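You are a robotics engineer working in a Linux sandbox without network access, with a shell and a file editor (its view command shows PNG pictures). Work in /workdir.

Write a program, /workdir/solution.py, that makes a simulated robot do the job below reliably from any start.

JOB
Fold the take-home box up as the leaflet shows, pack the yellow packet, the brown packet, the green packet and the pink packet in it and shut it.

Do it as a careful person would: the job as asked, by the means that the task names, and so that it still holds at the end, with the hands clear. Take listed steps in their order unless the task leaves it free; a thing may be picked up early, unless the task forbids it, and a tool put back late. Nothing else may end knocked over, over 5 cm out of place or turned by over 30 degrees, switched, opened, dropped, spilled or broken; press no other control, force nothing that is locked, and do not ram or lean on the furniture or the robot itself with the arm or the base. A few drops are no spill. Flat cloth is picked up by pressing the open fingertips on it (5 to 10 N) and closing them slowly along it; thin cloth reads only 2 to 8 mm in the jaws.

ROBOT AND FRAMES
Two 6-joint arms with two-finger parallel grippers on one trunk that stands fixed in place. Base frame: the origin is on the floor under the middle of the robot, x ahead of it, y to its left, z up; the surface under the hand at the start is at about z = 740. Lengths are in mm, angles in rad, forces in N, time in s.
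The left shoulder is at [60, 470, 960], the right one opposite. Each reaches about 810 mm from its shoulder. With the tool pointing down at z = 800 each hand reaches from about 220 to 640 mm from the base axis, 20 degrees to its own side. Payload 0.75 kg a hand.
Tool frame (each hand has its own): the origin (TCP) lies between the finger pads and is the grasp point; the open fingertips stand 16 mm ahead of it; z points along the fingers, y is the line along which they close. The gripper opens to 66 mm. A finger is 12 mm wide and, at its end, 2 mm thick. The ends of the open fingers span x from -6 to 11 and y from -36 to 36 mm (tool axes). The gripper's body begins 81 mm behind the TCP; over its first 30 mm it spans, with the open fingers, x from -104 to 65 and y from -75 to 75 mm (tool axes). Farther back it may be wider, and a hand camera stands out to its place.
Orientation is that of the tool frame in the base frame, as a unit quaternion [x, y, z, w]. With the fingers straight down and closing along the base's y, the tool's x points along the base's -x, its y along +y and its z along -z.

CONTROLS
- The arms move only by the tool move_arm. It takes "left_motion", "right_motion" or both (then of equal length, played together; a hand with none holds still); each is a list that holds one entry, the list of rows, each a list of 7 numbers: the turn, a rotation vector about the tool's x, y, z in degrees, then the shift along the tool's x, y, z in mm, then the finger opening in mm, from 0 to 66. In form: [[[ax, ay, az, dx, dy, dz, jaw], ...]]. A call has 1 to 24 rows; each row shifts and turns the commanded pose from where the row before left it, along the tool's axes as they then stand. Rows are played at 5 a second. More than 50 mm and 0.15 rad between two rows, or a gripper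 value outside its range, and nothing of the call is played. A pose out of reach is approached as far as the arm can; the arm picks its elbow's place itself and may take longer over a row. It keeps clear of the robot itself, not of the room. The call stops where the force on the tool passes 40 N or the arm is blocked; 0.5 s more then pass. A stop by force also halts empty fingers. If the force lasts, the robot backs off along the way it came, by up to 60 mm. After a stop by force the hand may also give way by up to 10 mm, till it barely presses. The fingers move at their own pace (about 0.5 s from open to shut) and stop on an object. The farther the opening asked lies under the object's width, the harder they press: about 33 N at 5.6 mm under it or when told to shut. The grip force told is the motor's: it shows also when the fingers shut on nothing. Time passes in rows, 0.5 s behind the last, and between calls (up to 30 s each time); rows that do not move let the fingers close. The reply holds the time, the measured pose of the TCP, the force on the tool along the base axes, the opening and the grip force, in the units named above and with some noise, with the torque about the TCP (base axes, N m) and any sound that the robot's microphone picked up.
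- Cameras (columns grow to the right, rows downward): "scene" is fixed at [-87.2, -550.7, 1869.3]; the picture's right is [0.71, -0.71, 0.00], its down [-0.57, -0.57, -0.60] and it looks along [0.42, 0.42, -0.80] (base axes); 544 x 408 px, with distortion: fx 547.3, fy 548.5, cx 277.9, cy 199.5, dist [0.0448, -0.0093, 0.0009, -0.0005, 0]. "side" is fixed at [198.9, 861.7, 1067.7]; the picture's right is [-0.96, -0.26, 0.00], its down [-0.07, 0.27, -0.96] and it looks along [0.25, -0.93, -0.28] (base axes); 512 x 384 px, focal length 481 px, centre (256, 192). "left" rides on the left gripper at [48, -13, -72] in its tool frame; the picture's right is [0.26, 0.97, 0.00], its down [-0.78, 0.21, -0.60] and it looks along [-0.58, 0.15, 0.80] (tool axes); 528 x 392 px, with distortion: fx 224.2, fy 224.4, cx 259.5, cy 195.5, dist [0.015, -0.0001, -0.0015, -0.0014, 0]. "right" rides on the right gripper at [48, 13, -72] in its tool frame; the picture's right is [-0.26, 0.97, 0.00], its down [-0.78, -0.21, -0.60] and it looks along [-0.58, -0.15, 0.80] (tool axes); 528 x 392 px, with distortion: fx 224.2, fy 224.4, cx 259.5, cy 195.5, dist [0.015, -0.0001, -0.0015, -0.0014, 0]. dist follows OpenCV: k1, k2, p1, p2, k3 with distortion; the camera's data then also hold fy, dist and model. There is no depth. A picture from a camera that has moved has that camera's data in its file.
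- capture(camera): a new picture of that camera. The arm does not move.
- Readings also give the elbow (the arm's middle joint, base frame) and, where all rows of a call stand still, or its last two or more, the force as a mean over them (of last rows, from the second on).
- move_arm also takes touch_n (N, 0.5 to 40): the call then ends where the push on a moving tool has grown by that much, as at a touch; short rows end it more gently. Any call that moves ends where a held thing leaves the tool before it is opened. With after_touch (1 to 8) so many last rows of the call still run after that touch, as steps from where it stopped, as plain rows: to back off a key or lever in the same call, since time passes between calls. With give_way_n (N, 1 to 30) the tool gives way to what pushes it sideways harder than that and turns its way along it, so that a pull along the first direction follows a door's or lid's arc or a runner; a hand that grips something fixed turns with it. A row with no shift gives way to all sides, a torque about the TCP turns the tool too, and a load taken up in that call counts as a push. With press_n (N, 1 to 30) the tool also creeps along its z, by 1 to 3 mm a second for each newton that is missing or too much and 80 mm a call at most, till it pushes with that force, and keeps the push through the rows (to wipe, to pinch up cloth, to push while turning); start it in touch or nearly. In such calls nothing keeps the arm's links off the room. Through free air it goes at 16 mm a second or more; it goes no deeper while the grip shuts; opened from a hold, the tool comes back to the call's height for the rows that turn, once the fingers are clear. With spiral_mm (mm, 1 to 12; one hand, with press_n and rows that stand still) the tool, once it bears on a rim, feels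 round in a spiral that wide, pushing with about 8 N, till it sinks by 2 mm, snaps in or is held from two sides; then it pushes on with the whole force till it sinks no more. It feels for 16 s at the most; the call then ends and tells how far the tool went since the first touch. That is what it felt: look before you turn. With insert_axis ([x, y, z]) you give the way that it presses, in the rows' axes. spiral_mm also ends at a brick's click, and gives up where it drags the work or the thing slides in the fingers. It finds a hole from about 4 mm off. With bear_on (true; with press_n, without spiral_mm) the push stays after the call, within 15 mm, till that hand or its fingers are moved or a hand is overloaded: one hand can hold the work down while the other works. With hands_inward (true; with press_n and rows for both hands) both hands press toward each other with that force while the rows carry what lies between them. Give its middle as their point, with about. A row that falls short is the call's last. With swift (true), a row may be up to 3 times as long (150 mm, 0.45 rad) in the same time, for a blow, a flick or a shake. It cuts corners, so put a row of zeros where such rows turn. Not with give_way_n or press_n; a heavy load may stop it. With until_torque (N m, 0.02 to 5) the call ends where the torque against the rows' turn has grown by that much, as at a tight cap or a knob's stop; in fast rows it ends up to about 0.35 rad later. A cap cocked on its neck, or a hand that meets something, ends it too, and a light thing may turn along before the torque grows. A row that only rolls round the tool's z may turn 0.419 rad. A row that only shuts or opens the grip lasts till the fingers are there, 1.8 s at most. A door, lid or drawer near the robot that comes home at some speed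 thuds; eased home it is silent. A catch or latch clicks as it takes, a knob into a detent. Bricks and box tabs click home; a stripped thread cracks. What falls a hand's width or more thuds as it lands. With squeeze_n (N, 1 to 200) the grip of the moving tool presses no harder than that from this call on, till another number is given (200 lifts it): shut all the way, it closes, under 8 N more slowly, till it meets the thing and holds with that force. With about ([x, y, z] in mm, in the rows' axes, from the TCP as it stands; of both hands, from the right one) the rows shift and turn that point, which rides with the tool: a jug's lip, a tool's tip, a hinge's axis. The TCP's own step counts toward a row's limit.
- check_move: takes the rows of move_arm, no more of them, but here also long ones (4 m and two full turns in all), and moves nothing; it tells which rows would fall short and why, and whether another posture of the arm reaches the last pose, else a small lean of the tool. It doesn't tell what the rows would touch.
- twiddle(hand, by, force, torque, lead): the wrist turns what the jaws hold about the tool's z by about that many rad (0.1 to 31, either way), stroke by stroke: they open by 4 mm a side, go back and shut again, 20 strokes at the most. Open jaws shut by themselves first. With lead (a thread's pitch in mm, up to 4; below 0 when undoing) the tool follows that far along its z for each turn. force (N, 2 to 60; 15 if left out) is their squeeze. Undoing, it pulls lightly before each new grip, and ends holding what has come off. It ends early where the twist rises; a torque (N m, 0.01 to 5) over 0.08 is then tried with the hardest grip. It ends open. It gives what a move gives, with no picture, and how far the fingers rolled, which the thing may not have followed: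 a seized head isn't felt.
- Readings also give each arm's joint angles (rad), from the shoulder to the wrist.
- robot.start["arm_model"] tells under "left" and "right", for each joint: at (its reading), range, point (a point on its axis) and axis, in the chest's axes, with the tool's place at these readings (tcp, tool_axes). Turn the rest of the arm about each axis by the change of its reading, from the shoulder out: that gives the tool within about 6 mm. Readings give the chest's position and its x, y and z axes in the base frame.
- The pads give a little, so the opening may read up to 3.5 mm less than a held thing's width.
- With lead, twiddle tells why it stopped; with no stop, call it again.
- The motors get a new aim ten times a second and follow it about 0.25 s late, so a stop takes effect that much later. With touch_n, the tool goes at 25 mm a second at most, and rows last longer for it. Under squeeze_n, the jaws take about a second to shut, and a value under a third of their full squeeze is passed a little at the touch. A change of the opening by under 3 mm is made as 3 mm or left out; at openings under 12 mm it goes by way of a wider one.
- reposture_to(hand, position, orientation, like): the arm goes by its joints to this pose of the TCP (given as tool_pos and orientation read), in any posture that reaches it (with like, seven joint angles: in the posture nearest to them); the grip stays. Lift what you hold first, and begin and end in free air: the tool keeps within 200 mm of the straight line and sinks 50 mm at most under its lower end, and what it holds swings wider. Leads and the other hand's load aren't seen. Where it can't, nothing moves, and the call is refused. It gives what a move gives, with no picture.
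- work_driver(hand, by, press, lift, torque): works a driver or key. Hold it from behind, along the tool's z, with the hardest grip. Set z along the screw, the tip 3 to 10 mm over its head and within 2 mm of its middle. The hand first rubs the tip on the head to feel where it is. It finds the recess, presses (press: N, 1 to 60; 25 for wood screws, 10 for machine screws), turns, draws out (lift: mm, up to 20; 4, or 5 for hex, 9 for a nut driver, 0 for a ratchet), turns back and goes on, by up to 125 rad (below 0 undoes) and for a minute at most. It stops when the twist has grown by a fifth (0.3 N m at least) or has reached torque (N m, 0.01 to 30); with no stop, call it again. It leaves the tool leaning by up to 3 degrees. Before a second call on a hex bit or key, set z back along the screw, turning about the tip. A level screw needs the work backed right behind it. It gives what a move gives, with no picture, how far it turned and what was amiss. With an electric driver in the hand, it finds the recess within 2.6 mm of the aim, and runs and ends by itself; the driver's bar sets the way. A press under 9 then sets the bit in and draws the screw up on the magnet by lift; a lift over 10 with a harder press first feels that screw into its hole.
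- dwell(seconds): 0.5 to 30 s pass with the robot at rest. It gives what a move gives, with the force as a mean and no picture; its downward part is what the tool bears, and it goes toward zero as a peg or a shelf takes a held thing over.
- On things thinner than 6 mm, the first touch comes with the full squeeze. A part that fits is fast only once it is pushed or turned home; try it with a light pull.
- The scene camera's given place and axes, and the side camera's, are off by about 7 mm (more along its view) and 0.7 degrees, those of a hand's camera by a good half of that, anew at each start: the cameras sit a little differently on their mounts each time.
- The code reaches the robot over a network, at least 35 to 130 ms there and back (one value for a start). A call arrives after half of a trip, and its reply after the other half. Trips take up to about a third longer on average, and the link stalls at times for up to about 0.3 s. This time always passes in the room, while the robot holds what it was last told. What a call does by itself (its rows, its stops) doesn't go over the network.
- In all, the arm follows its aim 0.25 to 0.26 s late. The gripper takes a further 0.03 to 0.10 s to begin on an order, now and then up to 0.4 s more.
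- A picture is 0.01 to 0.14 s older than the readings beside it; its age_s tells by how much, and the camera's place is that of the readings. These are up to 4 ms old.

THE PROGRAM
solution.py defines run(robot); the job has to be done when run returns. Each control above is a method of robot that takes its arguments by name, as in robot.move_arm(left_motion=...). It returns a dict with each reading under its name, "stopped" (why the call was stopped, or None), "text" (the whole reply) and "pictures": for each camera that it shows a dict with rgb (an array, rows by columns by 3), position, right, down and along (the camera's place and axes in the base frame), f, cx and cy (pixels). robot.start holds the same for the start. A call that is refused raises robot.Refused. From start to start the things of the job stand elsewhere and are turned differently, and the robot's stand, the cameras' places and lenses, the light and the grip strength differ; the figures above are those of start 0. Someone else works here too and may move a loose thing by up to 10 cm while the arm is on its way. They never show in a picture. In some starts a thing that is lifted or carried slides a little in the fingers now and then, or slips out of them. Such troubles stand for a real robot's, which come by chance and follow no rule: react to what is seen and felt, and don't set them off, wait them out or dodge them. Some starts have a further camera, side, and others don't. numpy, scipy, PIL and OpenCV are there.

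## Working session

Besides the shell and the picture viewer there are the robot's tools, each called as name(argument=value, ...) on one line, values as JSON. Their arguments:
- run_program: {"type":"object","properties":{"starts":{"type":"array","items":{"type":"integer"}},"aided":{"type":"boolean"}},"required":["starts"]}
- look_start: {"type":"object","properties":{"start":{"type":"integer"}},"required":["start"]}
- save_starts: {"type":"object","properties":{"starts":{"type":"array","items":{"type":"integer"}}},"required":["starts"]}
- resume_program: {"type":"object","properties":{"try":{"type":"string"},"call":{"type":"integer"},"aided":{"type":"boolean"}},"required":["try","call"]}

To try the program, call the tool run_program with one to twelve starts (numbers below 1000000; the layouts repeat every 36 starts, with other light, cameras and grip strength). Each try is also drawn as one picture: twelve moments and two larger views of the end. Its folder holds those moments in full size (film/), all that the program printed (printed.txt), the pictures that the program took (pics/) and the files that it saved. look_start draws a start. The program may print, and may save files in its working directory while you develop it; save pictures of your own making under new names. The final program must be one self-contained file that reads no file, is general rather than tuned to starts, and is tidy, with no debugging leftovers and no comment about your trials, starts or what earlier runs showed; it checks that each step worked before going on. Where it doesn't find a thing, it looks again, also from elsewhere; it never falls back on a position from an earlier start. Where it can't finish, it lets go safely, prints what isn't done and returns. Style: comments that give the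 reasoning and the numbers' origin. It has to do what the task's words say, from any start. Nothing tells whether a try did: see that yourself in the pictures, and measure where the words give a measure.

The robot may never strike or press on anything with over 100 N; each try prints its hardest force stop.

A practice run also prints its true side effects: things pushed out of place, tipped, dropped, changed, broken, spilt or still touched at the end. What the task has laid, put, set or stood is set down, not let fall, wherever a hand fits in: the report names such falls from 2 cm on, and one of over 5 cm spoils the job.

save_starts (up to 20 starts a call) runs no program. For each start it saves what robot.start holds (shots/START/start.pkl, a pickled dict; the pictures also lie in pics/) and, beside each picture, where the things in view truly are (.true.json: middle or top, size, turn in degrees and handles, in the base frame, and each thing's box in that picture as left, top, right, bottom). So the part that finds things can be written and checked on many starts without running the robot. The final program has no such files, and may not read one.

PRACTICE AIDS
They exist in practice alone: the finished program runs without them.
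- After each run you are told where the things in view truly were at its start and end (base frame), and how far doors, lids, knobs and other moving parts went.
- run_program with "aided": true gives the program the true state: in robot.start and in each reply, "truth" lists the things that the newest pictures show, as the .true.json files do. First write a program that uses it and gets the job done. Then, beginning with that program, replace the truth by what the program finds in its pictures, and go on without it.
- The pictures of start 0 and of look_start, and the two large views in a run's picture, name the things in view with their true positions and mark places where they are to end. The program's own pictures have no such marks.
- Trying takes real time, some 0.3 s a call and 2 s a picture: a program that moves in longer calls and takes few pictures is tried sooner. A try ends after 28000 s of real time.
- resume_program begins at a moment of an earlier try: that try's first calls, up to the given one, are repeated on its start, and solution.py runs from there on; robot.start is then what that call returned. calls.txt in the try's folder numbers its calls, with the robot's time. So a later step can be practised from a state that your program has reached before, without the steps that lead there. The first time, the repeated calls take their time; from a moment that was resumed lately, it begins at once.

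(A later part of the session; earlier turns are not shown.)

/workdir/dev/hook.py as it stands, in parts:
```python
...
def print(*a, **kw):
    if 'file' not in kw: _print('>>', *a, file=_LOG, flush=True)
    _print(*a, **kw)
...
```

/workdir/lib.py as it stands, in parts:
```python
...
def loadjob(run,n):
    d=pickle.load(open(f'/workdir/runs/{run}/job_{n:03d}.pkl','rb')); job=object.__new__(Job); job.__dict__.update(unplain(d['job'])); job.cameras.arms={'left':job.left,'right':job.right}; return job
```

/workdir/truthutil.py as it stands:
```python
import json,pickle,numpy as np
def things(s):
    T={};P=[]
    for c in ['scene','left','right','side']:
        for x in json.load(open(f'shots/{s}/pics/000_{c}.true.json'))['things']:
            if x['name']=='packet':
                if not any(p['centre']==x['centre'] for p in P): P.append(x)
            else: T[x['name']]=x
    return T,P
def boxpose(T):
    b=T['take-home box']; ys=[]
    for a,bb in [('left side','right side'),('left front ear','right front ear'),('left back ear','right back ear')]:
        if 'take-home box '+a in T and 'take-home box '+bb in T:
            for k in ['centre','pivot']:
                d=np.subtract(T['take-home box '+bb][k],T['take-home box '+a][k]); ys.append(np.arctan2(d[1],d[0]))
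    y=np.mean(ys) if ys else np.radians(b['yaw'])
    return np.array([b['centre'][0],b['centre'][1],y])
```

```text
truly, parts that move: take-home box left side turns from 90 (shut) to 0 (open) degrees: 0 at the start, 0 to 157.7 on the way, 89.6 at the end; take-home box left back ear turns from 90 (shut) to 0 (open) degrees: 0 at the start, -68.6 to 151.7 on the way, 89.3 at the end; take-home box back wall turns from 90 (shut) to 0 (open) degrees: -0 at the start, -0.4 to 90.6 on the way, 87.2 at the end; take-home box left front ear turns from 90 (shut) to 0 (open) degrees: -0 at the start, -68.6 to 149.6 on the way, 89.5 at the end; take-home box front wall turns from 90 (shut) to 0 (open) degrees: -0 at the start, -0.1 to 90.6 on the way, 89.4 at the end; take-home box wall top turns from 90 (shut) to 0 (open) degrees: -0 at the start, -0 to 98.3 on the way, 81.9 at the end; take-home box right side turns from 90 (shut) to 0 (open) degrees: 0 at the start, 0 to 161.1 on the way, 89.7 at the end; take-home box inner wall turns from 90 (shut) to 0 (open) degrees: 0 at the start, 0 to 110.3 on the way, 97.1 at the end
The box is folded, packed and shut.
calls 558 t955 steps 40 last: None | T[399 -74 0] ns=90 nfe=90 nbe=89 fs=90 ffe=90 fbe=89 fw=89 wt=82 iw=97 bw=87 l=95 nwg=88 fwg=91 fl=84

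start 111: the program ran to its end; ended at 992 s after 547 calls; force stops 0; side effects: none; picture: runs/076_start111/film.png
truly, at the start (base frame, mm): take-home box middle [365.0, 58.0, 742.0], turned -2.0 degrees; packet middle [273.0, -216.0, 752.0], turned -79.0 degrees; take-home box inside top [365.0, 60.0, 743.0], turned -2.0 degrees; packet middle [385.0, -184.0, 752.0], turned -80.0 degrees; packet middle [472.0, -220.0, 752.0], turned -82.0 degrees; packet middle [602.0, -143.0, 752.0], turned 8.0 degrees; take-home box front wall middle [361.0, -50.0, 742.0], turned to -0.0 degrees (shut 90.0, open 0.0); take-home box left side middle [252.0, 63.0, 742.0], turned to -0.0 degrees (shut 90.0, open 0.0); take-home box wall top middle [360.0, -75.0, 742.0], turned to 0.0 degrees (shut 90.0, open 0.0); take-home box right side middle [478.0, 54.0, 742.0], turned to -0.0 degrees (shut 90.0, open 0.0); take-home box back wall middle [369.0, 166.0, 742.0], turned to -0.1 degrees (shut 90.0, open 0.0); take-home box inner wall middle [359.0, -99.0, 742.0], turned to 0.0 degrees (shut 90.0, open 0.0); take-home box left front ear middle [248.0, -48.0, 742.0], turned to -0.0 degrees (shut 90.0, open 0.0); take-home box right front ear middle [474.0, -56.0, 742.0], turned to -0.0 degrees (shut 90.0, open 0.0); take-home box left back ear middle [256.0, 170.0, 742.0], turned to 0.0 degrees (shut 90.0, open 0.0); take-home box right back ear middle [482.0, 161.0, 742.0], turned to 0.0 degrees (shut 90.0, open 0.0)
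truly, at the end (base frame, mm): take-home box middle [379.0, -83.0, 741.0], turned -1.0 degrees; packet middle [437.0, -77.0, 755.0], turned -91.0 degrees; take-home box inside top [379.0, -81.0, 743.0], turned -1.0 degrees; packet middle [400.0, -79.0, 755.0], turned -91.0 degrees; packet middle [367.0, -77.0, 755.0], turned -91.0 degrees; packet middle [324.0, -77.0, 755.0], turned -91.0 degrees; take-home box wall top middle [378.0, -166.0, 785.0], turned to 84.8 degrees (shut 90.0, open 0.0); take-home box front wall middle [378.0, -169.0, 763.0], turned to 89.3 degrees (shut 90.0, open 0.0); take-home box right front ear middle [443.0, -167.0, 763.0], turned to 89.5 degrees (shut 90.0, open 0.0); take-home box inner wall middle [379.0, -162.0, 764.0], turned to 94.2 degrees (shut 90.0, open 0.0); take-home box lid flap middle [379.0, -158.0, 761.0], turned to 84.5 degrees (shut 90.0, open 0.0); take-home box left front ear middle [314.0, -165.0, 763.0], turned to 89.5 degrees (shut 90.0, open 0.0); take-home box lid middle [379.0, -75.0, 781.0], turned to 95.1 degrees (shut 90.0, open 0.0); take-home box right side middle [471.0, -84.0, 763.0], turned to 89.7 degrees (shut 90.0, open 0.0); take-home box right lid wing middle [465.0, -79.0, 765.0], turned to 94.0 degrees (shut 90.0, open 0.0); take-home box left side middle [288.0, -82.0, 763.0], turned to 89.6 degrees (shut 90.0, open 0.0)
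truly, parts that move: take-home box front wall turns from 90 (shut) to 0 (open) degrees: -0 at the start, -0.1 to 90.6 on the way, 89.3 at the end; take-home box left side turns from 90 (shut) to 0 (open) degrees: -0 at the start, -0 to 158.7 on the way, 89.6 at the end; take-home box wall top turns from 90 (shut) to 0 (open) degrees: 0 at the start, 0 to 98 on the way, 84.8 at the end; take-home box right side turns from 90 (shut) to 0 (open) degrees: -0 at the start, -0 to 161 on the way, 89.7 at the end; take-home box back wall turns from 90 (shut) to 0 (open) degrees: -0.1 at the start, -0.3 to 90.6 on the way, 87.2 at the end; take-home box inner wall turns from 90 (shut) to 0 (open) degrees: 0 at the start, 0 to 107.5 on the way, 94.2 at the end; take-home box left front ear turns from 90 (shut) to 0 (open) degrees: -0 at the start, -72 to 149.1 on the way, 89.5 at the end; take-home box right front ear turns from 90 (shut) to 0 (open) degrees: -0 at the start, -78.9 to 148.4 on the way, 89.5 at the end
The box is folded, packed and shut.
calls 547 t992 steps 40 last: None | T[379 -83 -1] ns=90 nfe=90 nbe=89 fs=90 ffe=90 fbe=89 fw=89 wt=85 iw=94 bw=87 l=95 nwg=93 fwg=94 fl=84

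start 112: the program ran to its end; ended at 891 s after 533 calls; force stops 0; side effects: none; picture: runs/076_start112/film.png
truly, at the start (base frame, mm): take-home box middle [410.0, 18.0, 741.0], turned -13.0 degrees; packet middle [335.0, -197.0, 752.0], turned -43.0 degrees; take-home box inside top [411.0, 20.0, 743.0], turned -13.0 degrees; packet middle [651.0, -268.0, 752.0], turned 81.0 degrees; packet middle [486.0, -258.0, 752.0], turned 91.0 degrees; packet middle [561.0, -261.0, 752.0], turned -85.0 degrees; take-home box left side middle [300.0, 43.0, 741.0], turned to 0.0 degrees (shut 90.0, open 0.0); take-home box left back ear middle [324.0, 148.0, 741.0], turned to 0.0 degrees (shut 90.0, open 0.0); take-home box back wall middle [434.0, 123.0, 741.0], turned to -0.0 degrees (shut 90.0, open 0.0); take-home box left front ear middle [276.0, -65.0, 741.0], turned to -0.0 degrees (shut 90.0, open 0.0); take-home box front wall middle [386.0, -88.0, 741.0], turned to -0.0 degrees (shut 90.0, open 0.0); take-home box left lid wing middle [357.0, 250.0, 741.0], turned to 0.0 degrees (shut 90.0, open 0.0); take-home box lid middle [457.0, 224.0, 741.0], turned to 0.0 degrees (shut 90.0, open 0.0); take-home box right side middle [521.0, -7.0, 741.0], turned to 0.0 degrees (shut 90.0, open 0.0); take-home box wall top middle [381.0, -112.0, 741.0], turned to -0.0 degrees (shut 90.0, open 0.0); take-home box right back ear middle [544.0, 98.0, 741.0], turned to 0.0 degrees (shut 90.0, open 0.0)
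truly, at the end (base frame, mm): take-home box middle [393.0, -81.0, 741.0], turned -3.0 degrees; packet middle [460.0, -76.0, 755.0], turned -92.0 degrees; take-home box inside top [393.0, -79.0, 743.0], turned -3.0 degrees; packet middle [415.0, -66.0, 755.0], turned 92.0 degrees; packet middle [376.0, -76.0, 755.0], turned 88.0 degrees; packet middle [336.0, -80.0, 755.0], turned -92.0 degrees; take-home box wall top middle [389.0, -165.0, 785.0], turned to 87.8 degrees (shut 90.0, open 0.0); take-home box front wall middle [389.0, -168.0, 763.0], turned to 89.3 degrees (shut 90.0, open 0.0); take-home box inner wall middle [389.0, -161.0, 764.0], turned to 91.3 degrees (shut 90.0, open 0.0); take-home box right front ear middle [454.0, -168.0, 763.0], turned to 89.5 degrees (shut 90.0, open 0.0); take-home box lid flap middle [390.0, -156.0, 761.0], turned to 84.5 degrees (shut 90.0, open 0.0); take-home box left front ear middle [325.0, -161.0, 763.0], turned to 89.5 degrees (shut 90.0, open 0.0); take-home box lid middle [394.0, -74.0, 781.0], turned to 95.1 degrees (shut 90.0, open 0.0); take-home box right side middle [485.0, -86.0, 763.0], turned to 89.9 degrees (shut 90.0, open 0.0); take-home box right lid wing middle [479.0, -80.0, 765.0], turned to 95.1 degrees (shut 90.0, open 0.0); take-home box left side middle [302.0, -77.0, 763.0], turned to 89.6 degrees (shut 90.0, open 0.0)
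truly, parts that move: take-home box left side turns from 90 (shut) to 0 (open) degrees: 0 at the start, 0 to 158.6 on the way, 89.6 at the end; take-home box left back ear turns from 90 (shut) to 0 (open) degrees: 0 at the start, -71.5 to 150.3 on the way, 89.3 at the end; take-home box back wall turns from 90 (shut) to 0 (open) degrees: -0 at the start, -1.1 to 90.6 on the way, 87.2 at the end; take-home box left front ear turns from 90 (shut) to 0 (open) degrees: -0 at the start, -71.5 to 149.9 on the way, 89.5 at the end; take-home box front wall turns from 90 (shut) to 0 (open) degrees: -0 at the start, -0 to 90.6 on the way, 89.3 at the end; take-home box left lid wing turns from 90 (shut) to 0 (open) degrees: 0 at the start, 0 to 159.2 on the way, 89.1 at the end; take-home box lid turns from 90 (shut) to 0 (open) degrees: 0 at the start, -0.8 to 95.1 on the way, 95.1 at the end; take-home box right side turns from 90 (shut) to 0 (open) degrees: 0 at the start, 0 to 160.6 on the way, 89.9 at the end
The box is folded, packed and shut.
calls 533 t891 steps 38 last: None | T[393 -81 -3] ns=90 nfe=90 nbe=89 fs=90 ffe=90 fbe=89 fw=89 wt=88 iw=91 bw=87 l=95 nwg=89 fwg=95 fl=84

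start 113: the program ran to its end; ended at 897 s after 527 calls; force stops 0; side effects: none; picture: runs/076_start113/film.png
truly, at the start (base frame, mm): take-home box middle [420.0, 38.0, 741.0], turned -19.0 degrees; packet middle [328.0, -280.0, 752.0], turned -86.0 degrees; take-home box inside top [420.0, 40.0, 743.0], turned -19.0 degrees; packet middle [406.0, -271.0, 752.0], turned -73.0 degrees; packet middle [555.0, -318.0, 752.0], turned 161.0 degrees; packet middle [651.0, -178.0, 752.0], turned 158.0 degrees; take-home box left side middle [313.0, 75.0, 741.0], turned to 0.0 degrees (shut 90.0, open 0.0); take-home box left front ear middle [277.0, -29.0, 741.0], turned to -0.0 degrees (shut 90.0, open 0.0); take-home box front wall middle [385.0, -64.0, 741.0], turned to -0.0 degrees (shut 90.0, open 0.0); take-home box wall top middle [376.0, -88.0, 741.0], turned to -0.0 degrees (shut 90.0, open 0.0); take-home box inner wall middle [369.0, -111.0, 741.0], turned to 0.0 degrees (shut 90.0, open 0.0); take-home box left back ear middle [348.0, 177.0, 741.0], turned to 0.0 degrees (shut 90.0, open 0.0); take-home box back wall middle [455.0, 141.0, 741.0], turned to -0.0 degrees (shut 90.0, open 0.0); take-home box right front ear middle [491.0, -103.0, 741.0], turned to -0.0 degrees (shut 90.0, open 0.0); take-home box right side middle [527.0, 1.0, 741.0], turned to 0.0 degrees (shut 90.0, open 0.0); take-home box left lid wing middle [391.0, 274.0, 741.0], turned to 0.0 degrees (shut 90.0, open 0.0)
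truly, at the end (base frame, mm): take-home box middle [395.0, -77.0, 741.0], turned 0.0 degrees; packet middle [455.0, -69.0, 755.0], turned -88.0 degrees; take-home box inside top [395.0, -75.0, 743.0], turned 0.0 degrees; packet middle [414.0, -69.0, 755.0], turned -89.0 degrees; packet middle [381.0, -75.0, 755.0], turned 88.0 degrees; packet middle [341.0, -70.0, 755.0], turned 82.0 degrees; take-home box wall top middle [396.0, -160.0, 785.0], turned to 85.3 degrees (shut 90.0, open 0.0); take-home box front wall middle [396.0, -163.0, 763.0], turned to 89.4 degrees (shut 90.0, open 0.0); take-home box inner wall middle [396.0, -157.0, 764.0], turned to 94.4 degrees (shut 90.0, open 0.0); take-home box right front ear middle [460.0, -159.0, 763.0], turned to 89.6 degrees (shut 90.0, open 0.0); take-home box lid flap middle [396.0, -152.0, 761.0], turned to 83.6 degrees (shut 90.0, open 0.0); take-home box left front ear middle [331.0, -160.0, 763.0], turned to 89.5 degrees (shut 90.0, open 0.0); take-home box lid middle [395.0, -69.0, 781.0], turned to 95.1 degrees (shut 90.0, open 0.0); take-home box right side middle [486.0, -76.0, 763.0], turned to 90.2 degrees (shut 90.0, open 0.0); take-home box right lid wing middle [482.0, -71.0, 765.0], turned to 91.0 degrees (shut 90.0, open 0.0); take-home box left side middle [303.0, -77.0, 763.0], turned to 89.6 degrees (shut 90.0, open 0.0)
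truly, parts that move: take-home box left side turns from 90 (shut) to 0 (open) degrees: 0 at the start, 0 to 158.8 on the way, 89.6 at the end; take-home box left front ear turns from 90 (shut) to 0 (open) degrees: -0 at the start, -72.2 to 149.1 on the way, 89.5 at the end; take-home box front wall turns from 90 (shut) to 0 (open) degrees: -0 at the start, -0.1 to 90.7 on the way, 89.4 at the end; take-home box wall top turns from 90 (shut) to 0 (open) degrees: -0 at the start, -0 to 98.5 on the way, 85.3 at the end; take-home box inner wall turns from 90 (shut) to 0 (open) degrees: 0 at the start, 0 to 108.8 on the way, 94.4 at the end; take-home box left back ear turns from 90 (shut) to 0 (open) degrees: 0 at the start, -72.2 to 150.3 on the way, 89.3 at the end; take-home box back wall turns from 90 (shut) to 0 (open) degrees: -0 at the start, -1.2 to 90.6 on the way, 87.2 at the end; take-home box right front ear turns from 90 (shut) to 0 (open) degrees: -0 at the start, -78.4 to 149.1 on the way, 89.6 at the end
The box is folded, packed and shut.
calls 527 t897 steps 37 last: None | T[395 -77 0] ns=90 nfe=90 nbe=89 fs=90 ffe=90 fbe=89 fw=89 wt=85 iw=94 bw=87 l=95 nwg=89 fwg=91 fl=84

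start 114: the program ran to its end; ended at 974 s after 583 calls; force stops 0; side effects: none; picture: runs/076_start114/film.png
truly, at the start (base frame, mm): take-home box middle [509.0, 229.0, 742.0], turned 21.0 degrees; packet middle [388.0, -196.0, 752.0], turned -103.0 degrees; take-home box inside top [508.0, 231.0, 743.0], turned 21.0 degrees; packet middle [523.0, -49.0, 752.0], turned 44.0 degrees; packet middle [661.0, -213.0, 752.0], turned 104.0 degrees; packet middle [515.0, -179.0, 752.0], turned -34.0 degrees; take-home box left side middle [403.0, 190.0, 742.0], turned to -0.0 degrees (shut 90.0, open 0.0); take-home box left front ear middle [441.0, 87.0, 742.0], turned to -0.0 degrees (shut 90.0, open 0.0); take-home box left back ear middle [365.0, 291.0, 742.0], turned to 0.0 degrees (shut 90.0, open 0.0); take-home box front wall middle [547.0, 128.0, 742.0], turned to -0.0 degrees (shut 90.0, open 0.0); take-home box wall top middle [555.0, 105.0, 742.0], turned to 0.0 degrees (shut 90.0, open 0.0); take-home box inner wall middle [564.0, 82.0, 742.0], turned to 0.0 degrees (shut 90.0, open 0.0); take-home box back wall middle [471.0, 331.0, 742.0], turned to -0.1 degrees (shut 90.0, open 0.0); take-home box left lid wing middle [337.0, 394.0, 741.0], turned to 0.0 degrees (shut 90.0, open 0.0); take-home box lid middle [435.0, 427.0, 741.0], turned to 0.1 degrees (shut 90.0, open 0.0); take-home box right side middle [615.0, 269.0, 742.0], turned to -0.0 degrees (shut 90.0, open 0.0)
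truly, at the end (base frame, mm): take-home box middle [397.0, -77.0, 741.0], turned 0.0 degrees; packet middle [462.0, -74.0, 755.0], turned -90.0 degrees; take-home box inside top [397.0, -76.0, 743.0], turned 0.0 degrees; packet middle [424.0, -68.0, 755.0], turned 90.0 degrees; packet middle [380.0, -62.0, 755.0], turned 94.0 degrees; packet middle [342.0, -72.0, 755.0], turned -90.0 degrees; take-home box wall top middle [397.0, -161.0, 785.0], turned to 89.1 degrees (shut 90.0, open 0.0); take-home box front wall middle [397.0, -164.0, 763.0], turned to 89.3 degrees (shut 90.0, open 0.0); take-home box inner wall middle [397.0, -157.0, 763.0], turned to 90.0 degrees (shut 90.0, open 0.0); take-home box right front ear middle [462.0, -161.0, 763.0], turned to 89.5 degrees (shut 90.0, open 0.0); take-home box lid flap middle [397.0, -152.0, 761.0], turned to 84.5 degrees (shut 90.0, open 0.0); take-home box left front ear middle [333.0, -161.0, 763.0], turned to 89.5 degrees (shut 90.0, open 0.0); take-home box lid middle [397.0, -70.0, 781.0], turned to 95.1 degrees (shut 90.0, open 0.0); take-home box right side middle [489.0, -77.0, 763.0], turned to 89.6 degrees (shut 90.0, open 0.0); take-home box right lid wing middle [484.0, -72.0, 765.0], turned to 92.4 degrees (shut 90.0, open 0.0); take-home box left side middle [306.0, -77.0, 763.0], turned to 90.1 degrees (shut 90.0, open 0.0)
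truly, parts that move: take-home box left side turns from 90 (shut) to 0 (open) degrees: -0 at the start, -0 to 159.7 on the way, 90.1 at the end; take-home box left front ear turns from 90 (shut) to 0 (open) degrees: -0 at the start, -75.2 to 149.6 on the way, 89.5 at the end; take-home box left back ear turns from 90 (shut) to 0 (open) degrees: 0 at the start, -75.2 to 150.1 on the way, 89.4 at the end; take-home box front wall turns from 90 (shut) to 0 (open) degrees: -0 at the start, -0.1 to 90.7 on the way, 89.3 at the end; take-home box wall top turns from 90 (shut) to 0 (open) degrees: 0 at the start, 0 to 98.3 on the way, 89.1 at the end; take-home box inner wall turns from 90 (shut) to 0 (open) degrees: 0 at the start, 0 to 110.1 on the way, 90 at the end; take-home box back wall turns from 90 (shut) to 0 (open) degrees: -0.1 at the start, -1.1 to 90.6 on the way, 87.2 at the end; take-home box left lid wing turns from 90 (shut) to 0 (open) degrees: 0 at the start, 0 to 159.4 on the way, 90.3 at the end
The box is folded, packed and shut.
calls 583 t974 steps 41 last: None | T[397 -77 0] ns=90 nfe=90 nbe=89 fs=90 ffe=90 fbe=89 fw=89 wt=89 iw=90 bw=87 l=95 nwg=90 fwg=92 fl=84

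start 115: the program ran to its end; ended at 1013 s after 590 calls; force stops 0; side effects: none; picture: runs/076_start115/film.png
truly, at the start (base frame, mm): take-home box middle [417.0, 167.0, 742.0], turned -12.0 degrees; packet middle [335.0, -136.0, 752.0], turned -76.0 degrees; take-home box inside top [418.0, 169.0, 743.0], turned -12.0 degrees; packet middle [462.0, -149.0, 752.0], turned 65.0 degrees; packet middle [558.0, -37.0, 752.0], turned 87.0 degrees; packet middle [603.0, -203.0, 752.0], turned 3.0 degrees; take-home box left front ear middle [284.0, 83.0, 742.0], turned to -0.0 degrees (shut 90.0, open 0.0); take-home box left side middle [307.0, 191.0, 742.0], turned to -0.0 degrees (shut 90.0, open 0.0); take-home box front wall middle [395.0, 61.0, 742.0], turned to -0.0 degrees (shut 90.0, open 0.0); take-home box wall top middle [390.0, 37.0, 742.0], turned to 0.0 degrees (shut 90.0, open 0.0); take-home box inner wall middle [385.0, 13.0, 742.0], turned to 0.0 degrees (shut 90.0, open 0.0); take-home box left back ear middle [329.0, 296.0, 742.0], turned to 0.0 degrees (shut 90.0, open 0.0); take-home box back wall middle [440.0, 273.0, 742.0], turned to -0.1 degrees (shut 90.0, open 0.0); take-home box right front ear middle [505.0, 36.0, 742.0], turned to -0.0 degrees (shut 90.0, open 0.0); take-home box right side middle [528.0, 144.0, 742.0], turned to -0.0 degrees (shut 90.0, open 0.0); take-home box right back ear middle [550.0, 249.0, 742.0], turned to 0.0 degrees (shut 90.0, open 0.0)
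truly, at the end (base frame, mm): take-home box middle [400.0, -75.0, 741.0], turned 1.0 degrees; packet middle [465.0, -70.0, 755.0], turned -87.0 degrees; take-home box inside top [400.0, -74.0, 743.0], turned 1.0 degrees; packet middle [419.0, -70.0, 755.0], turned 90.0 degrees; packet middle [383.0, -73.0, 755.0], turned -90.0 degrees; packet middle [345.0, -70.0, 755.0], turned -90.0 degrees; take-home box wall top middle [401.0, -159.0, 785.0], turned to 87.0 degrees (shut 90.0, open 0.0); take-home box front wall middle [401.0, -162.0, 763.0], turned to 89.3 degrees (shut 90.0, open 0.0); take-home box inner wall middle [401.0, -155.0, 764.0], turned to 92.1 degrees (shut 90.0, open 0.0); take-home box right front ear middle [465.0, -158.0, 763.0], turned to 89.5 degrees (shut 90.0, open 0.0); take-home box lid flap middle [401.0, -150.0, 761.0], turned to 84.4 degrees (shut 90.0, open 0.0); take-home box left front ear middle [337.0, -160.0, 763.0], turned to 89.5 degrees (shut 90.0, open 0.0); take-home box lid middle [400.0, -68.0, 781.0], turned to 95.1 degrees (shut 90.0, open 0.0); take-home box right side middle [491.0, -74.0, 763.0], turned to 90.3 degrees (shut 90.0, open 0.0); take-home box right lid wing middle [487.0, -69.0, 765.0], turned to 89.7 degrees (shut 90.0, open 0.0); take-home box left side middle [309.0, -76.0, 763.0], turned to 90.1 degrees (shut 90.0, open 0.0)
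truly, parts that move: take-home box left front ear turns from 90 (shut) to 0 (open) degrees: -0 at the start, -72.6 to 149.1 on the way, 89.5 at the end; take-home box left side turns from 90 (shut) to 0 (open) degrees: -0 at the start, -0 to 158.9 on the way, 90.1 at the end; take-home box front wall turns from 90 (shut) to 0 (open) degrees: -0 at the start, -0.1 to 90.8 on the way, 89.3 at the end; take-home box wall top turns from 90 (shut) to 0 (open) degrees: 0 at the start, 0 to 98.4 on the way, 87 at the end; take-home box inner wall turns from 90 (shut) to 0 (open) degrees: 0 at the start, 0 to 108.8 on the way, 92.1 at the end; take-home box left back ear turns from 90 (shut) to 0 (open) degrees: 0 at the start, -72.6 to 150.8 on the way, 89.4 at the end; take-home box back wall turns from 90 (shut) to 0 (open) degrees: -0.1 at the start, -1 to 90.6 on the way, 87.2 at the end; take-home box right front ear turns from 90 (shut) to 0 (open) degrees: -0 at the start, -78.2 to 148.9 on the way, 89.5 at the end
The box is folded, packed and shut.
calls 590 t1013 steps 42 last: None | T[400 -75 1] ns=90 nfe=90 nbe=89 fs=90 ffe=90 fbe=89 fw=89 wt=87 iw=92 bw=87 l=95 nwg=88 fwg=90 fl=84

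start 116: the program ran to its end; ended at 904 s after 547 calls; force stops 0; side effects: none; picture: runs/076_start116/film.png
truly, at the start (base frame, mm): take-home box middle [418.0, 69.0, 742.0], turned 12.0 degrees; packet middle [299.0, -254.0, 752.0], turned -105.0 degrees; take-home box inside top [418.0, 70.0, 743.0], turned 12.0 degrees; packet middle [386.0, -222.0, 752.0], turned -79.0 degrees; packet middle [566.0, -208.0, 752.0], turned -90.0 degrees; packet middle [484.0, -195.0, 752.0], turned -105.0 degrees; take-home box left side middle [308.0, 45.0, 742.0], turned to -0.0 degrees (shut 90.0, open 0.0); take-home box left front ear middle [331.0, -63.0, 742.0], turned to -0.0 degrees (shut 90.0, open 0.0); take-home box left back ear middle [285.0, 150.0, 742.0], turned to 0.0 degrees (shut 90.0, open 0.0); take-home box front wall middle [441.0, -37.0, 742.0], turned to -0.0 degrees (shut 90.0, open 0.0); take-home box wall top middle [447.0, -61.0, 742.0], turned to 0.0 degrees (shut 90.0, open 0.0); take-home box back wall middle [396.0, 175.0, 742.0], turned to -0.1 degrees (shut 90.0, open 0.0); take-home box inner wall middle [452.0, -85.0, 742.0], turned to 0.0 degrees (shut 90.0, open 0.0); take-home box left lid wing middle [272.0, 256.0, 741.0], turned to 0.0 degrees (shut 90.0, open 0.0); take-home box right side middle [529.0, 93.0, 742.0], turned to -0.0 degrees (shut 90.0, open 0.0); take-home box lid middle [374.0, 275.0, 741.0], turned to 0.1 degrees (shut 90.0, open 0.0)
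truly, at the end (base frame, mm): take-home box middle [390.0, -81.0, 741.0], turned -2.0 degrees; packet middle [447.0, -81.0, 755.0], turned -95.0 degrees; take-home box inside top [390.0, -79.0, 743.0], turned -2.0 degrees; packet middle [409.0, -79.0, 755.0], turned -93.0 degrees; packet middle [372.0, -81.0, 755.0], turned -94.0 degrees; packet middle [332.0, -73.0, 755.0], turned -92.0 degrees; take-home box wall top middle [386.0, -165.0, 785.0], turned to 86.1 degrees (shut 90.0, open 0.0); take-home box front wall middle [386.0, -168.0, 763.0], turned to 89.3 degrees (shut 90.0, open 0.0); take-home box inner wall middle [387.0, -161.0, 764.0], turned to 93.0 degrees (shut 90.0, open 0.0); take-home box right front ear middle [451.0, -167.0, 763.0], turned to 89.5 degrees (shut 90.0, open 0.0); take-home box lid flap middle [387.0, -156.0, 761.0], turned to 84.5 degrees (shut 90.0, open 0.0); take-home box left front ear middle [322.0, -162.0, 763.0], turned to 89.5 degrees (shut 90.0, open 0.0); take-home box lid middle [390.0, -74.0, 781.0], turned to 95.1 degrees (shut 90.0, open 0.0); take-home box right side middle [481.0, -85.0, 763.0], turned to 89.7 degrees (shut 90.0, open 0.0); take-home box right lid wing middle [477.0, -80.0, 765.0], turned to 90.0 degrees (shut 90.0, open 0.0); take-home box left side middle [298.0, -77.0, 763.0], turned to 89.6 degrees (shut 90.0, open 0.0)
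truly, parts that move: take-home box left side turns from 90 (shut) to 0 (open) degrees: -0 at the start, -0 to 158.1 on the way, 89.6 at the end; take-home box left front ear turns from 90 (shut) to 0 (open) degrees: -0 at the start, -69.9 to 148.8 on the way, 89.5 at the end; take-home box left back ear turns from 90 (shut) to 0 (open) degrees: 0 at the start, -69.9 to 151.4 on the way, 89.3 at the end; take-home box front wall turns from 90 (shut) to 0 (open) degrees: -0 at the start, -0.1 to 90.6 on the way, 89.3 at the end; take-home box wall top turns from 90 (shut) to 0 (open) degrees: 0 at the start, 0 to 98.4 on the way, 86.1 at the end; take-home box back wall turns from 90 (shut) to 0 (open) degrees: -0.1 at the start, -1.1 to 90.6 on the way, 87.2 at the end; take-home box inner wall turns from 90 (shut) to 0 (open) degrees: 0 at the start, 0 to 109.4 on the way, 93 at the end; take-home box left lid wing turns from 90 (shut) to 0 (open) degrees: 0 at the start, 0 to 158.9 on the way, 89.4 at the end
The box is folded, packed and shut.
calls 547 t904 steps 39 last: None | T[390 -81 -2] ns=90 nfe=90 nbe=89 fs=90 ffe=90 fbe=89 fw=89 wt=86 iw=93 bw=87 l=95 nwg=89 fwg=90 fl=84

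start 117: the program ran to its end; ended at 1122 s after 662 calls; force stops 0; side effects: none; picture: runs/076_start117/film.png
truly, at the start (base frame, mm): take-home box middle [374.0, 64.0, 741.0], turned 9.0 degrees; packet middle [311.0, -146.0, 754.0], turned -93.0 degrees; take-home box inside top [374.0, 65.0, 743.0], turned 9.0 degrees; packet middle [568.0, -7.0, 752.0], turned -79.0 degrees; packet middle [409.0, -226.0, 752.0], turned -79.0 degrees; packet middle [551.0, -269.0, 752.0], turned -17.0 degrees; take-home box left side middle [263.0, 45.0, 741.0], turned to 0.0 degrees (shut 90.0, open 0.0); take-home box front wall middle [392.0, -43.0, 741.0], turned to -0.0 degrees (shut 90.0, open 0.0); take-home box wall top middle [396.0, -68.0, 741.0], turned to 0.0 degrees (shut 90.0, open 0.0); take-home box left front ear middle [281.0, -64.0, 741.0], turned to -0.0 degrees (shut 90.0, open 0.0); take-home box back wall middle [357.0, 171.0, 741.0], turned to 0.0 degrees (shut 90.0, open 0.0); take-home box right side middle [486.0, 82.0, 741.0], turned to -0.0 degrees (shut 90.0, open 0.0); take-home box inner wall middle [400.0, -92.0, 741.0], turned to 0.0 degrees (shut 90.0, open 0.0); take-home box left back ear middle [246.0, 151.0, 741.0], turned to 0.0 degrees (shut 90.0, open 0.0); take-home box right front ear middle [504.0, -27.0, 741.0], turned to -0.0 degrees (shut 90.0, open 0.0); take-home box right back ear middle [468.0, 188.0, 741.0], turned to 0.0 degrees (shut 90.0, open 0.0)
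truly, at the end (base frame, mm): take-home box middle [394.0, -75.0, 741.0], turned 0.0 degrees; packet middle [451.0, -72.0, 755.0], turned -90.0 degrees; take-home box inside top [394.0, -74.0, 743.0], turned 0.0 degrees; packet middle [567.0, 86.0, 752.0], turned -79.0 degrees; packet middle [392.0, -228.0, 752.0], turned -180.0 degrees; packet middle [551.0, -269.0, 752.0], turned -17.0 degrees; take-home box lid flap middle [394.0, 156.0, 901.0], turned to 55.6 degrees (shut 90.0, open 0.0); take-home box wall top middle [394.0, -159.0, 785.0], turned to 84.4 degrees (shut 90.0, open 0.0); take-home box inner wall middle [394.0, -155.0, 764.0], turned to 94.6 degrees (shut 90.0, open 0.0); take-home box front wall middle [394.0, -162.0, 763.0], turned to 89.3 degrees (shut 90.0, open 0.0); take-home box right front ear middle [459.0, -159.0, 763.0], turned to 89.5 degrees (shut 90.0, open 0.0); take-home box left front ear middle [330.0, -159.0, 763.0], turned to 89.5 degrees (shut 90.0, open 0.0); take-home box right side middle [486.0, -75.0, 763.0], turned to 90.0 degrees (shut 90.0, open 0.0); take-home box left side middle [302.0, -75.0, 763.0], turned to 89.3 degrees (shut 90.0, open 0.0); take-home box lid middle [394.0, 102.0, 827.0], turned to 5.6 degrees (shut 90.0, open 0.0); take-home box left lid wing middle [307.0, 92.0, 840.0], turned to 88.7 degrees (shut 90.0, open 0.0)
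truly, parts that move: take-home box left side turns from 90 (shut) to 0 (open) degrees: 0 at the start, 0 to 157.5 on the way, 89.3 at the end; take-home box front wall turns from 90 (shut) to 0 (open) degrees: -0 at the start, -0.1 to 90.7 on the way, 89.3 at the end; take-home box wall top turns from 90 (shut) to 0 (open) degrees: 0 at the start, 0 to 98.3 on the way, 84.4 at the end; take-home box left front ear turns from 90 (shut) to 0 (open) degrees: -0 at the start, -67.9 to 149.3 on the way, 89.5 at the end; take-home box back wall turns from 90 (shut) to 0 (open) degrees: 0 at the start, -0.8 to 90.6 on the way, 39.5 at the end; take-home box right side turns from 90 (shut) to 0 (open) degrees: -0 at the start, -0 to 160.5 on the way, 90 at the end; take-home box inner wall turns from 90 (shut) to 0 (open) degrees: 0 at the start, 0 to 109.2 on the way, 94.6 at the end; take-home box left back ear turns from 90 (shut) to 0 (open) degrees: 0 at the start, -67.9 to 150.3 on the way, 85.4 at the end
too many
STOPPED by hook
calls 662 t1122 steps 51 last: pack the brown packet | T[394 -75 0] ns=89 nfe=90 nbe=85 fs=90 ffe=90 fbe=86 fw=89 wt=84 iw=95 bw=40 l=6 nwg=89 fwg=92 fl=56

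start 118: the program ran to its end; ended at 985 s after 589 calls; force stops 0; side effects: none; picture: runs/076_start118/film.png
truly, at the start (base frame, mm): take-home box middle [476.0, 150.0, 741.0], turned 2.0 degrees; packet middle [381.0, -138.0, 752.0], turned -49.0 degrees; take-home box inside top [476.0, 152.0, 743.0], turned 2.0 degrees; packet middle [709.0, -204.0, 752.0], turned -95.0 degrees; packet middle [573.0, -124.0, 752.0], turned -12.0 degrees; packet middle [599.0, -241.0, 752.0], turned 79.0 degrees; take-home box left side middle [363.0, 146.0, 741.0], turned to 0.0 degrees (shut 90.0, open 0.0); take-home box left front ear middle [368.0, 35.0, 741.0], turned to -0.0 degrees (shut 90.0, open 0.0); take-home box left back ear middle [359.0, 253.0, 741.0], turned to 0.0 degrees (shut 90.0, open 0.0); take-home box front wall middle [480.0, 42.0, 741.0], turned to -0.0 degrees (shut 90.0, open 0.0); take-home box wall top middle [481.0, 17.0, 741.0], turned to -0.0 degrees (shut 90.0, open 0.0); take-home box back wall middle [471.0, 259.0, 741.0], turned to -0.0 degrees (shut 90.0, open 0.0); take-home box inner wall middle [482.0, -7.0, 741.0], turned to 0.0 degrees (shut 90.0, open 0.0); take-home box left lid wing middle [363.0, 360.0, 741.0], turned to 0.0 degrees (shut 90.0, open 0.0); take-home box right side middle [589.0, 155.0, 741.0], turned to 0.0 degrees (shut 90.0, open 0.0); take-home box lid middle [467.0, 361.0, 741.0], turned to 0.0 degrees (shut 90.0, open 0.0)
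truly, at the end (base frame, mm): take-home box middle [377.0, -70.0, 741.0], turned -1.0 degrees; packet middle [435.0, -68.0, 755.0], turned 88.0 degrees; take-home box inside top [377.0, -69.0, 743.0], turned -1.0 degrees; packet middle [397.0, -64.0, 755.0], turned -92.0 degrees; packet middle [360.0, -68.0, 755.0], turned 89.0 degrees; packet middle [320.0, -66.0, 755.0], turned 89.0 degrees; take-home box wall top middle [375.0, -154.0, 785.0], turned to 82.4 degrees (shut 90.0, open 0.0); take-home box front wall middle [375.0, -157.0, 763.0], turned to 89.4 degrees (shut 90.0, open 0.0); take-home box right front ear middle [439.0, -155.0, 763.0], turned to 89.6 degrees (shut 90.0, open 0.0); take-home box inner wall middle [375.0, -150.0, 764.0], turned to 96.6 degrees (shut 90.0, open 0.0); take-home box lid flap middle [375.0, -145.0, 761.0], turned to 84.5 degrees (shut 90.0, open 0.0); take-home box left front ear middle [311.0, -152.0, 763.0], turned to 89.5 degrees (shut 90.0, open 0.0); take-home box lid middle [377.0, -63.0, 781.0], turned to 95.1 degrees (shut 90.0, open 0.0); take-home box right side middle [468.0, -73.0, 763.0], turned to 90.6 degrees (shut 90.0, open 0.0); take-home box right lid wing middle [464.0, -68.0, 765.0], turned to 91.2 degrees (shut 90.0, open 0.0); take-home box left side middle [286.0, -68.0, 763.0], turned to 89.7 degrees (shut 90.0, open 0.0)
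truly, parts that move: take-home box left side turns from 90 (shut) to 0 (open) degrees: 0 at the start, -0.5 to 158.7 on the way, 89.7 at the end; take-home box left front ear turns from 90 (shut) to 0 (open) degrees: -0 at the start, -72 to 148.9 on the way, 89.5 at the end; take-home box left back ear turns from 90 (shut) to 0 (open) degrees: 0 at the start, -72 to 150.7 on the way, 89.3 at the end; take-home box front wall turns from 90 (shut) to 0 (open) degrees: -0 at the start, -0.1 to 90.4 on the way, 89.4 at the end; take-home box wall top turns from 90 (shut) to 0 (open) degrees: -0 at the start, -0 to 97.9 on the way, 82.4 at the end; take-home box back wall turns from 90 (shut) to 0 (open) degrees: -0 at the start, -1.1 to 90.6 on the way, 87.2 at the end; take-home box inner wall turns from 90 (shut) to 0 (open) degrees: 0 at the start, 0 to 108.9 on the way, 96.6 at the end; take-home box left lid wing turns from 90 (shut) to 0 (open) degrees: 0 at the start, -2.1 to 159.1 on the way, 90.1 at the end
Trouble when trying to move the yellow packet aside: the yellow packet is not in the hand
The box is folded, packed and shut.
calls 589 t985 steps 42 last: None | T[377 -70 -1] ns=90 nfe=90 nbe=89 fs=91 ffe=90 fbe=89 fw=89 wt=82 iw=97 bw=87 l=95 nwg=90 fwg=91 fl=84

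start 119: the program ran to its end; ended at 1011 s after 589 calls; force stops 0; side effects: none; picture: runs/076_start119/film.png
truly, at the start (base frame, mm): take-home box middle [337.0, 132.0, 742.0], turned 1.0 degrees; packet middle [299.0, -215.0, 752.0], turned -88.0 degrees; take-home box inside top [337.0, 134.0, 743.0], turned 1.0 degrees; packet middle [625.0, -150.0, 752.0], turned 16.0 degrees; packet middle [467.0, -194.0, 752.0], turned -82.0 degrees; packet middle [620.0, -302.0, 752.0], turned 168.0 degrees; take-home box front wall middle [338.0, 24.0, 742.0], turned to -0.0 degrees (shut 90.0, open 0.0); take-home box left front ear middle [226.0, 20.0, 742.0], turned to -0.0 degrees (shut 90.0, open 0.0); take-home box wall top middle [339.0, -1.0, 742.0], turned to 0.0 degrees (shut 90.0, open 0.0); take-home box inner wall middle [339.0, -25.0, 742.0], turned to 0.0 degrees (shut 90.0, open 0.0); take-home box left side middle [224.0, 130.0, 742.0], turned to -0.0 degrees (shut 90.0, open 0.0); take-home box right front ear middle [451.0, 24.0, 742.0], turned to -0.0 degrees (shut 90.0, open 0.0); take-home box right side middle [450.0, 134.0, 742.0], turned to -0.0 degrees (shut 90.0, open 0.0); take-home box back wall middle [335.0, 240.0, 742.0], turned to -0.1 degrees (shut 90.0, open 0.0); take-home box left back ear middle [222.0, 238.0, 742.0], turned to 0.0 degrees (shut 90.0, open 0.0); take-home box right back ear middle [448.0, 241.0, 742.0], turned to 0.0 degrees (shut 90.0, open 0.0)
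truly, at the end (base frame, mm): take-home box middle [385.0, -81.0, 741.0], turned -2.0 degrees; packet middle [451.0, -73.0, 755.0], turned -93.0 degrees; take-home box inside top [385.0, -79.0, 743.0], turned -2.0 degrees; packet middle [407.0, -75.0, 755.0], turned 88.0 degrees; packet middle [366.0, -84.0, 755.0], turned -92.0 degrees; packet middle [328.0, -71.0, 755.0], turned 88.0 degrees; take-home box wall top middle [382.0, -164.0, 785.0], turned to 86.7 degrees (shut 90.0, open 0.0); take-home box front wall middle [382.0, -167.0, 763.0], turned to 89.3 degrees (shut 90.0, open 0.0); take-home box right front ear middle [447.0, -166.0, 763.0], turned to 89.5 degrees (shut 90.0, open 0.0); take-home box inner wall middle [382.0, -160.0, 764.0], turned to 92.3 degrees (shut 90.0, open 0.0); take-home box lid flap middle [383.0, -156.0, 761.0], turned to 84.5 degrees (shut 90.0, open 0.0); take-home box left front ear middle [318.0, -162.0, 763.0], turned to 89.5 degrees (shut 90.0, open 0.0); take-home box lid middle [385.0, -73.0, 781.0], turned to 95.1 degrees (shut 90.0, open 0.0); take-home box right side middle [476.0, -83.0, 763.0], turned to 89.9 degrees (shut 90.0, open 0.0); take-home box right lid wing middle [471.0, -78.0, 765.0], turned to 93.2 degrees (shut 90.0, open 0.0); take-home box left side middle [293.0, -78.0, 763.0], turned to 89.6 degrees (shut 90.0, open 0.0)
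truly, parts that move: take-home box front wall turns from 90 (shut) to 0 (open) degrees: -0 at the start, -0.1 to 90.6 on the way, 89.3 at the end; take-home box left front ear turns from 90 (shut) to 0 (open) degrees: -0 at the start, -71.4 to 149.6 on the way, 89.5 at the end; take-home box wall top turns from 90 (shut) to 0 (open) degrees: 0 at the start, 0 to 98.4 on the way, 86.7 at the end; take-home box inner wall turns from 90 (shut) to 0 (open) degrees: 0 at the start, 0 to 109.1 on the way, 92.3 at the end; take-home box left side turns from 90 (shut) to 0 (open) degrees: -0 at the start, -0 to 158.6 on the way, 89.6 at the end; take-home box right front ear turns from 90 (shut) to 0 (open) degrees: -0 at the start, -78.9 to 149.8 on the way, 89.5 at the end; take-home box right side turns from 90 (shut) to 0 (open) degrees: -0 at the start, -0 to 160.9 on the way, 89.9 at the end; take-home box back wall turns from 90 (shut) to 0 (open) degrees: -0.1 at the start, -0.2 to 90.6 on the way, 87.2 at the end
The box is folded, packed and shut.
calls 589 t1011 steps 43 last: None | T[385 -81 -2] ns=90 nfe=90 nbe=89 fs=90 ffe=90 fbe=89 fw=89 wt=87 iw=92 bw=87 l=95 nwg=91 fwg=93 fl=84
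```

```bash
cd /workdir; python3 lg.py 076_start108 | sed -n '/slide the tray/,$p' | cut -c1-150 | head -22; n=$(python3 lg.py 076_start108 | grep -m1 'near wing up' | awk '{print $3}'); python3 lg.py 076_start108 $n $((n+24)) | grep -v PACKET | cut -c1-170; python3 -c "
from lib import *
j=loadjob('076_start108',$n); print(j.table)"
```

```text
STEP call 282 t481 slide the tray into reach 
  LOOK 294 q=0.79 [387.2 -73.3 0.7] err[-0.8 -2.3 -0.3] nfe=90 ffe=90 wt=84(80)
STEP call 294 t503 fold the far wing up 
  LOOK 300 q=0.77 [386.8 -74.2 0.7] err[-0.2 -2.2 -0.1] 
  LOOK 312 q=0.81 [386.9 -75.4 1.0] err[-0.1 -3.4 0.0] fwg=19(15)
STEP call 312 t530 fold the far wing up 
  LOOK 324 q=0.84 [386.5 -75.9 1.2] err[-0.5 -2.9 0.1] fwg=91(94)
STEP call 324 t549 fold the near wing up 
  LOOK 336 q=0.85 [386.3 -76.3 1.1] err[-0.7 -3.3 -0.1] 
STEP call 336 t569 fold the near wing up 
  LOOK 348 q=0.85 [386.5 -76.8 0.8] err[-0.5 -2.8 -0.0] 
STEP call 348 t588 fold the near wing up 
     GAP 353 (9.5, 'cam', 'rail', 0)
  LOOK 360 q=0.86 [386.2 -76.5 0.4] err[-0.8 -2.5 0.1] 
STEP call 360 t606 fold the near wing up 
     GAP 365 (9.6, 'cam', 'rail', 0)
  LOOK 372 q=0.87 [386.5 -76.9 0.2] err[-0.5 -2.9 -0.1] 
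STEP call 372 t626 fold the near wing up 
     GAP 377 (9.9, 'cam', 'rail', 0)
  LOOK 384 q=0.87 [386.6 -77.1 0.2] err[-0.4 -3.1 0.1] 
STEP call 384 t645 fold the near wing up 
     GAP 389 (9.0, 'cam', 'rail', 0)
  LOOK 324 q=0.84 [386.5 -75.9 1.2] err[-0.5 -2.9 0.1] fwg=91(94)
STEP call 324 t549 fold the near wing up 
325 t553 prise:1699 L[-95 213 79]d[1 -3 4]F[0 0 2]w64   
326 t554 prise:1700 L[-96 216 16]d[1 1 1]F[1 -1 2]w64 R[1 203 2]d[-2 -4 -4]F[-2 0 18]w0   
327 t556 prise:1701 L[-98 217 6]d[-1 1 1]F[-2 4 13]w64   
328 t557 prise:1711 L[-89 216 6]d[0 1 0]F[-11 4 6]w65   
329 t558 prise:1712 L[-88 217 6]d[1 1 0]F[-23 4 7]w66 R[0 203 1]d[-3 -4 -5]F[15 8 20]w0   
330 t562 prise:1717 L[-60 219 34]d[21 3 5]F[0 0 -4]w64   
331 t564 prise:1726    
332 t565 prise:1727 L[-98 217 46]d[1 1 0]F[3 -2 -4]w64 R[-1 203 2]d[-4 -4 -4]F[1 0 20]w0   
333 t566 hover:1385 L[-99 216 74]d[-1 0 -1]F[-1 1 -3]w64   
334 t569 hover:1387 L[-1 310 114]d[-1 -2 0]F[0 0 2]w64   
  LOOK 336 q=0.85 [386.3 -76.3 1.1] err[-0.7 -3.3 -0.1] 
STEP call 336 t569 fold the near wing up 
337 t572 prise:1699 L[-95 214 76]d[1 -2 1]F[1 0 1]w64   
338 t573 prise:1700 L[-95 215 17]d[1 -1 1]F[0 -1 2]w64   
339 t575 prise:1701 L[-98 217 6]d[-1 1 0]F[-1 5 19]w64   
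340 t576 prise:1711 L[-88 215 7]d[1 -1 1]F[-12 4 5]w65   
341 t577 prise:1712 L[-87 216 7]d[1 0 0]F[-23 4 5]w66 R[0 202 1]d[-2 -5 -5]F[7 -1 21]w0 T[387 -74 1]  
342 t581 prise:1717 L[-61 219 32]d[21 4 4]F[0 0 -2]w64   
343 t583 prise:1726    
344 t584 prise:1727 L[-98 217 46]d[0 1 0]F[2 -3 -3]w64 R[0 202 2]d[-3 -5 -4]F[-5 -8 22]w0   
345 t585 hover:1385 L[-100 216 74]d[-2 1 -1]F[0 1 -3]w64   
346 t588 hover:1387 L[-1 310 115]d[-1 -2 1]F[-1 -1 1]w64   
  LOOK 348 q=0.85 [386.5 -76.8 0.8] err[-0.5 -2.8 -0.0] 
STEP call 348 t588 fold the near wing up 
(np.float64(205.0), np.float64(-382.0))
```

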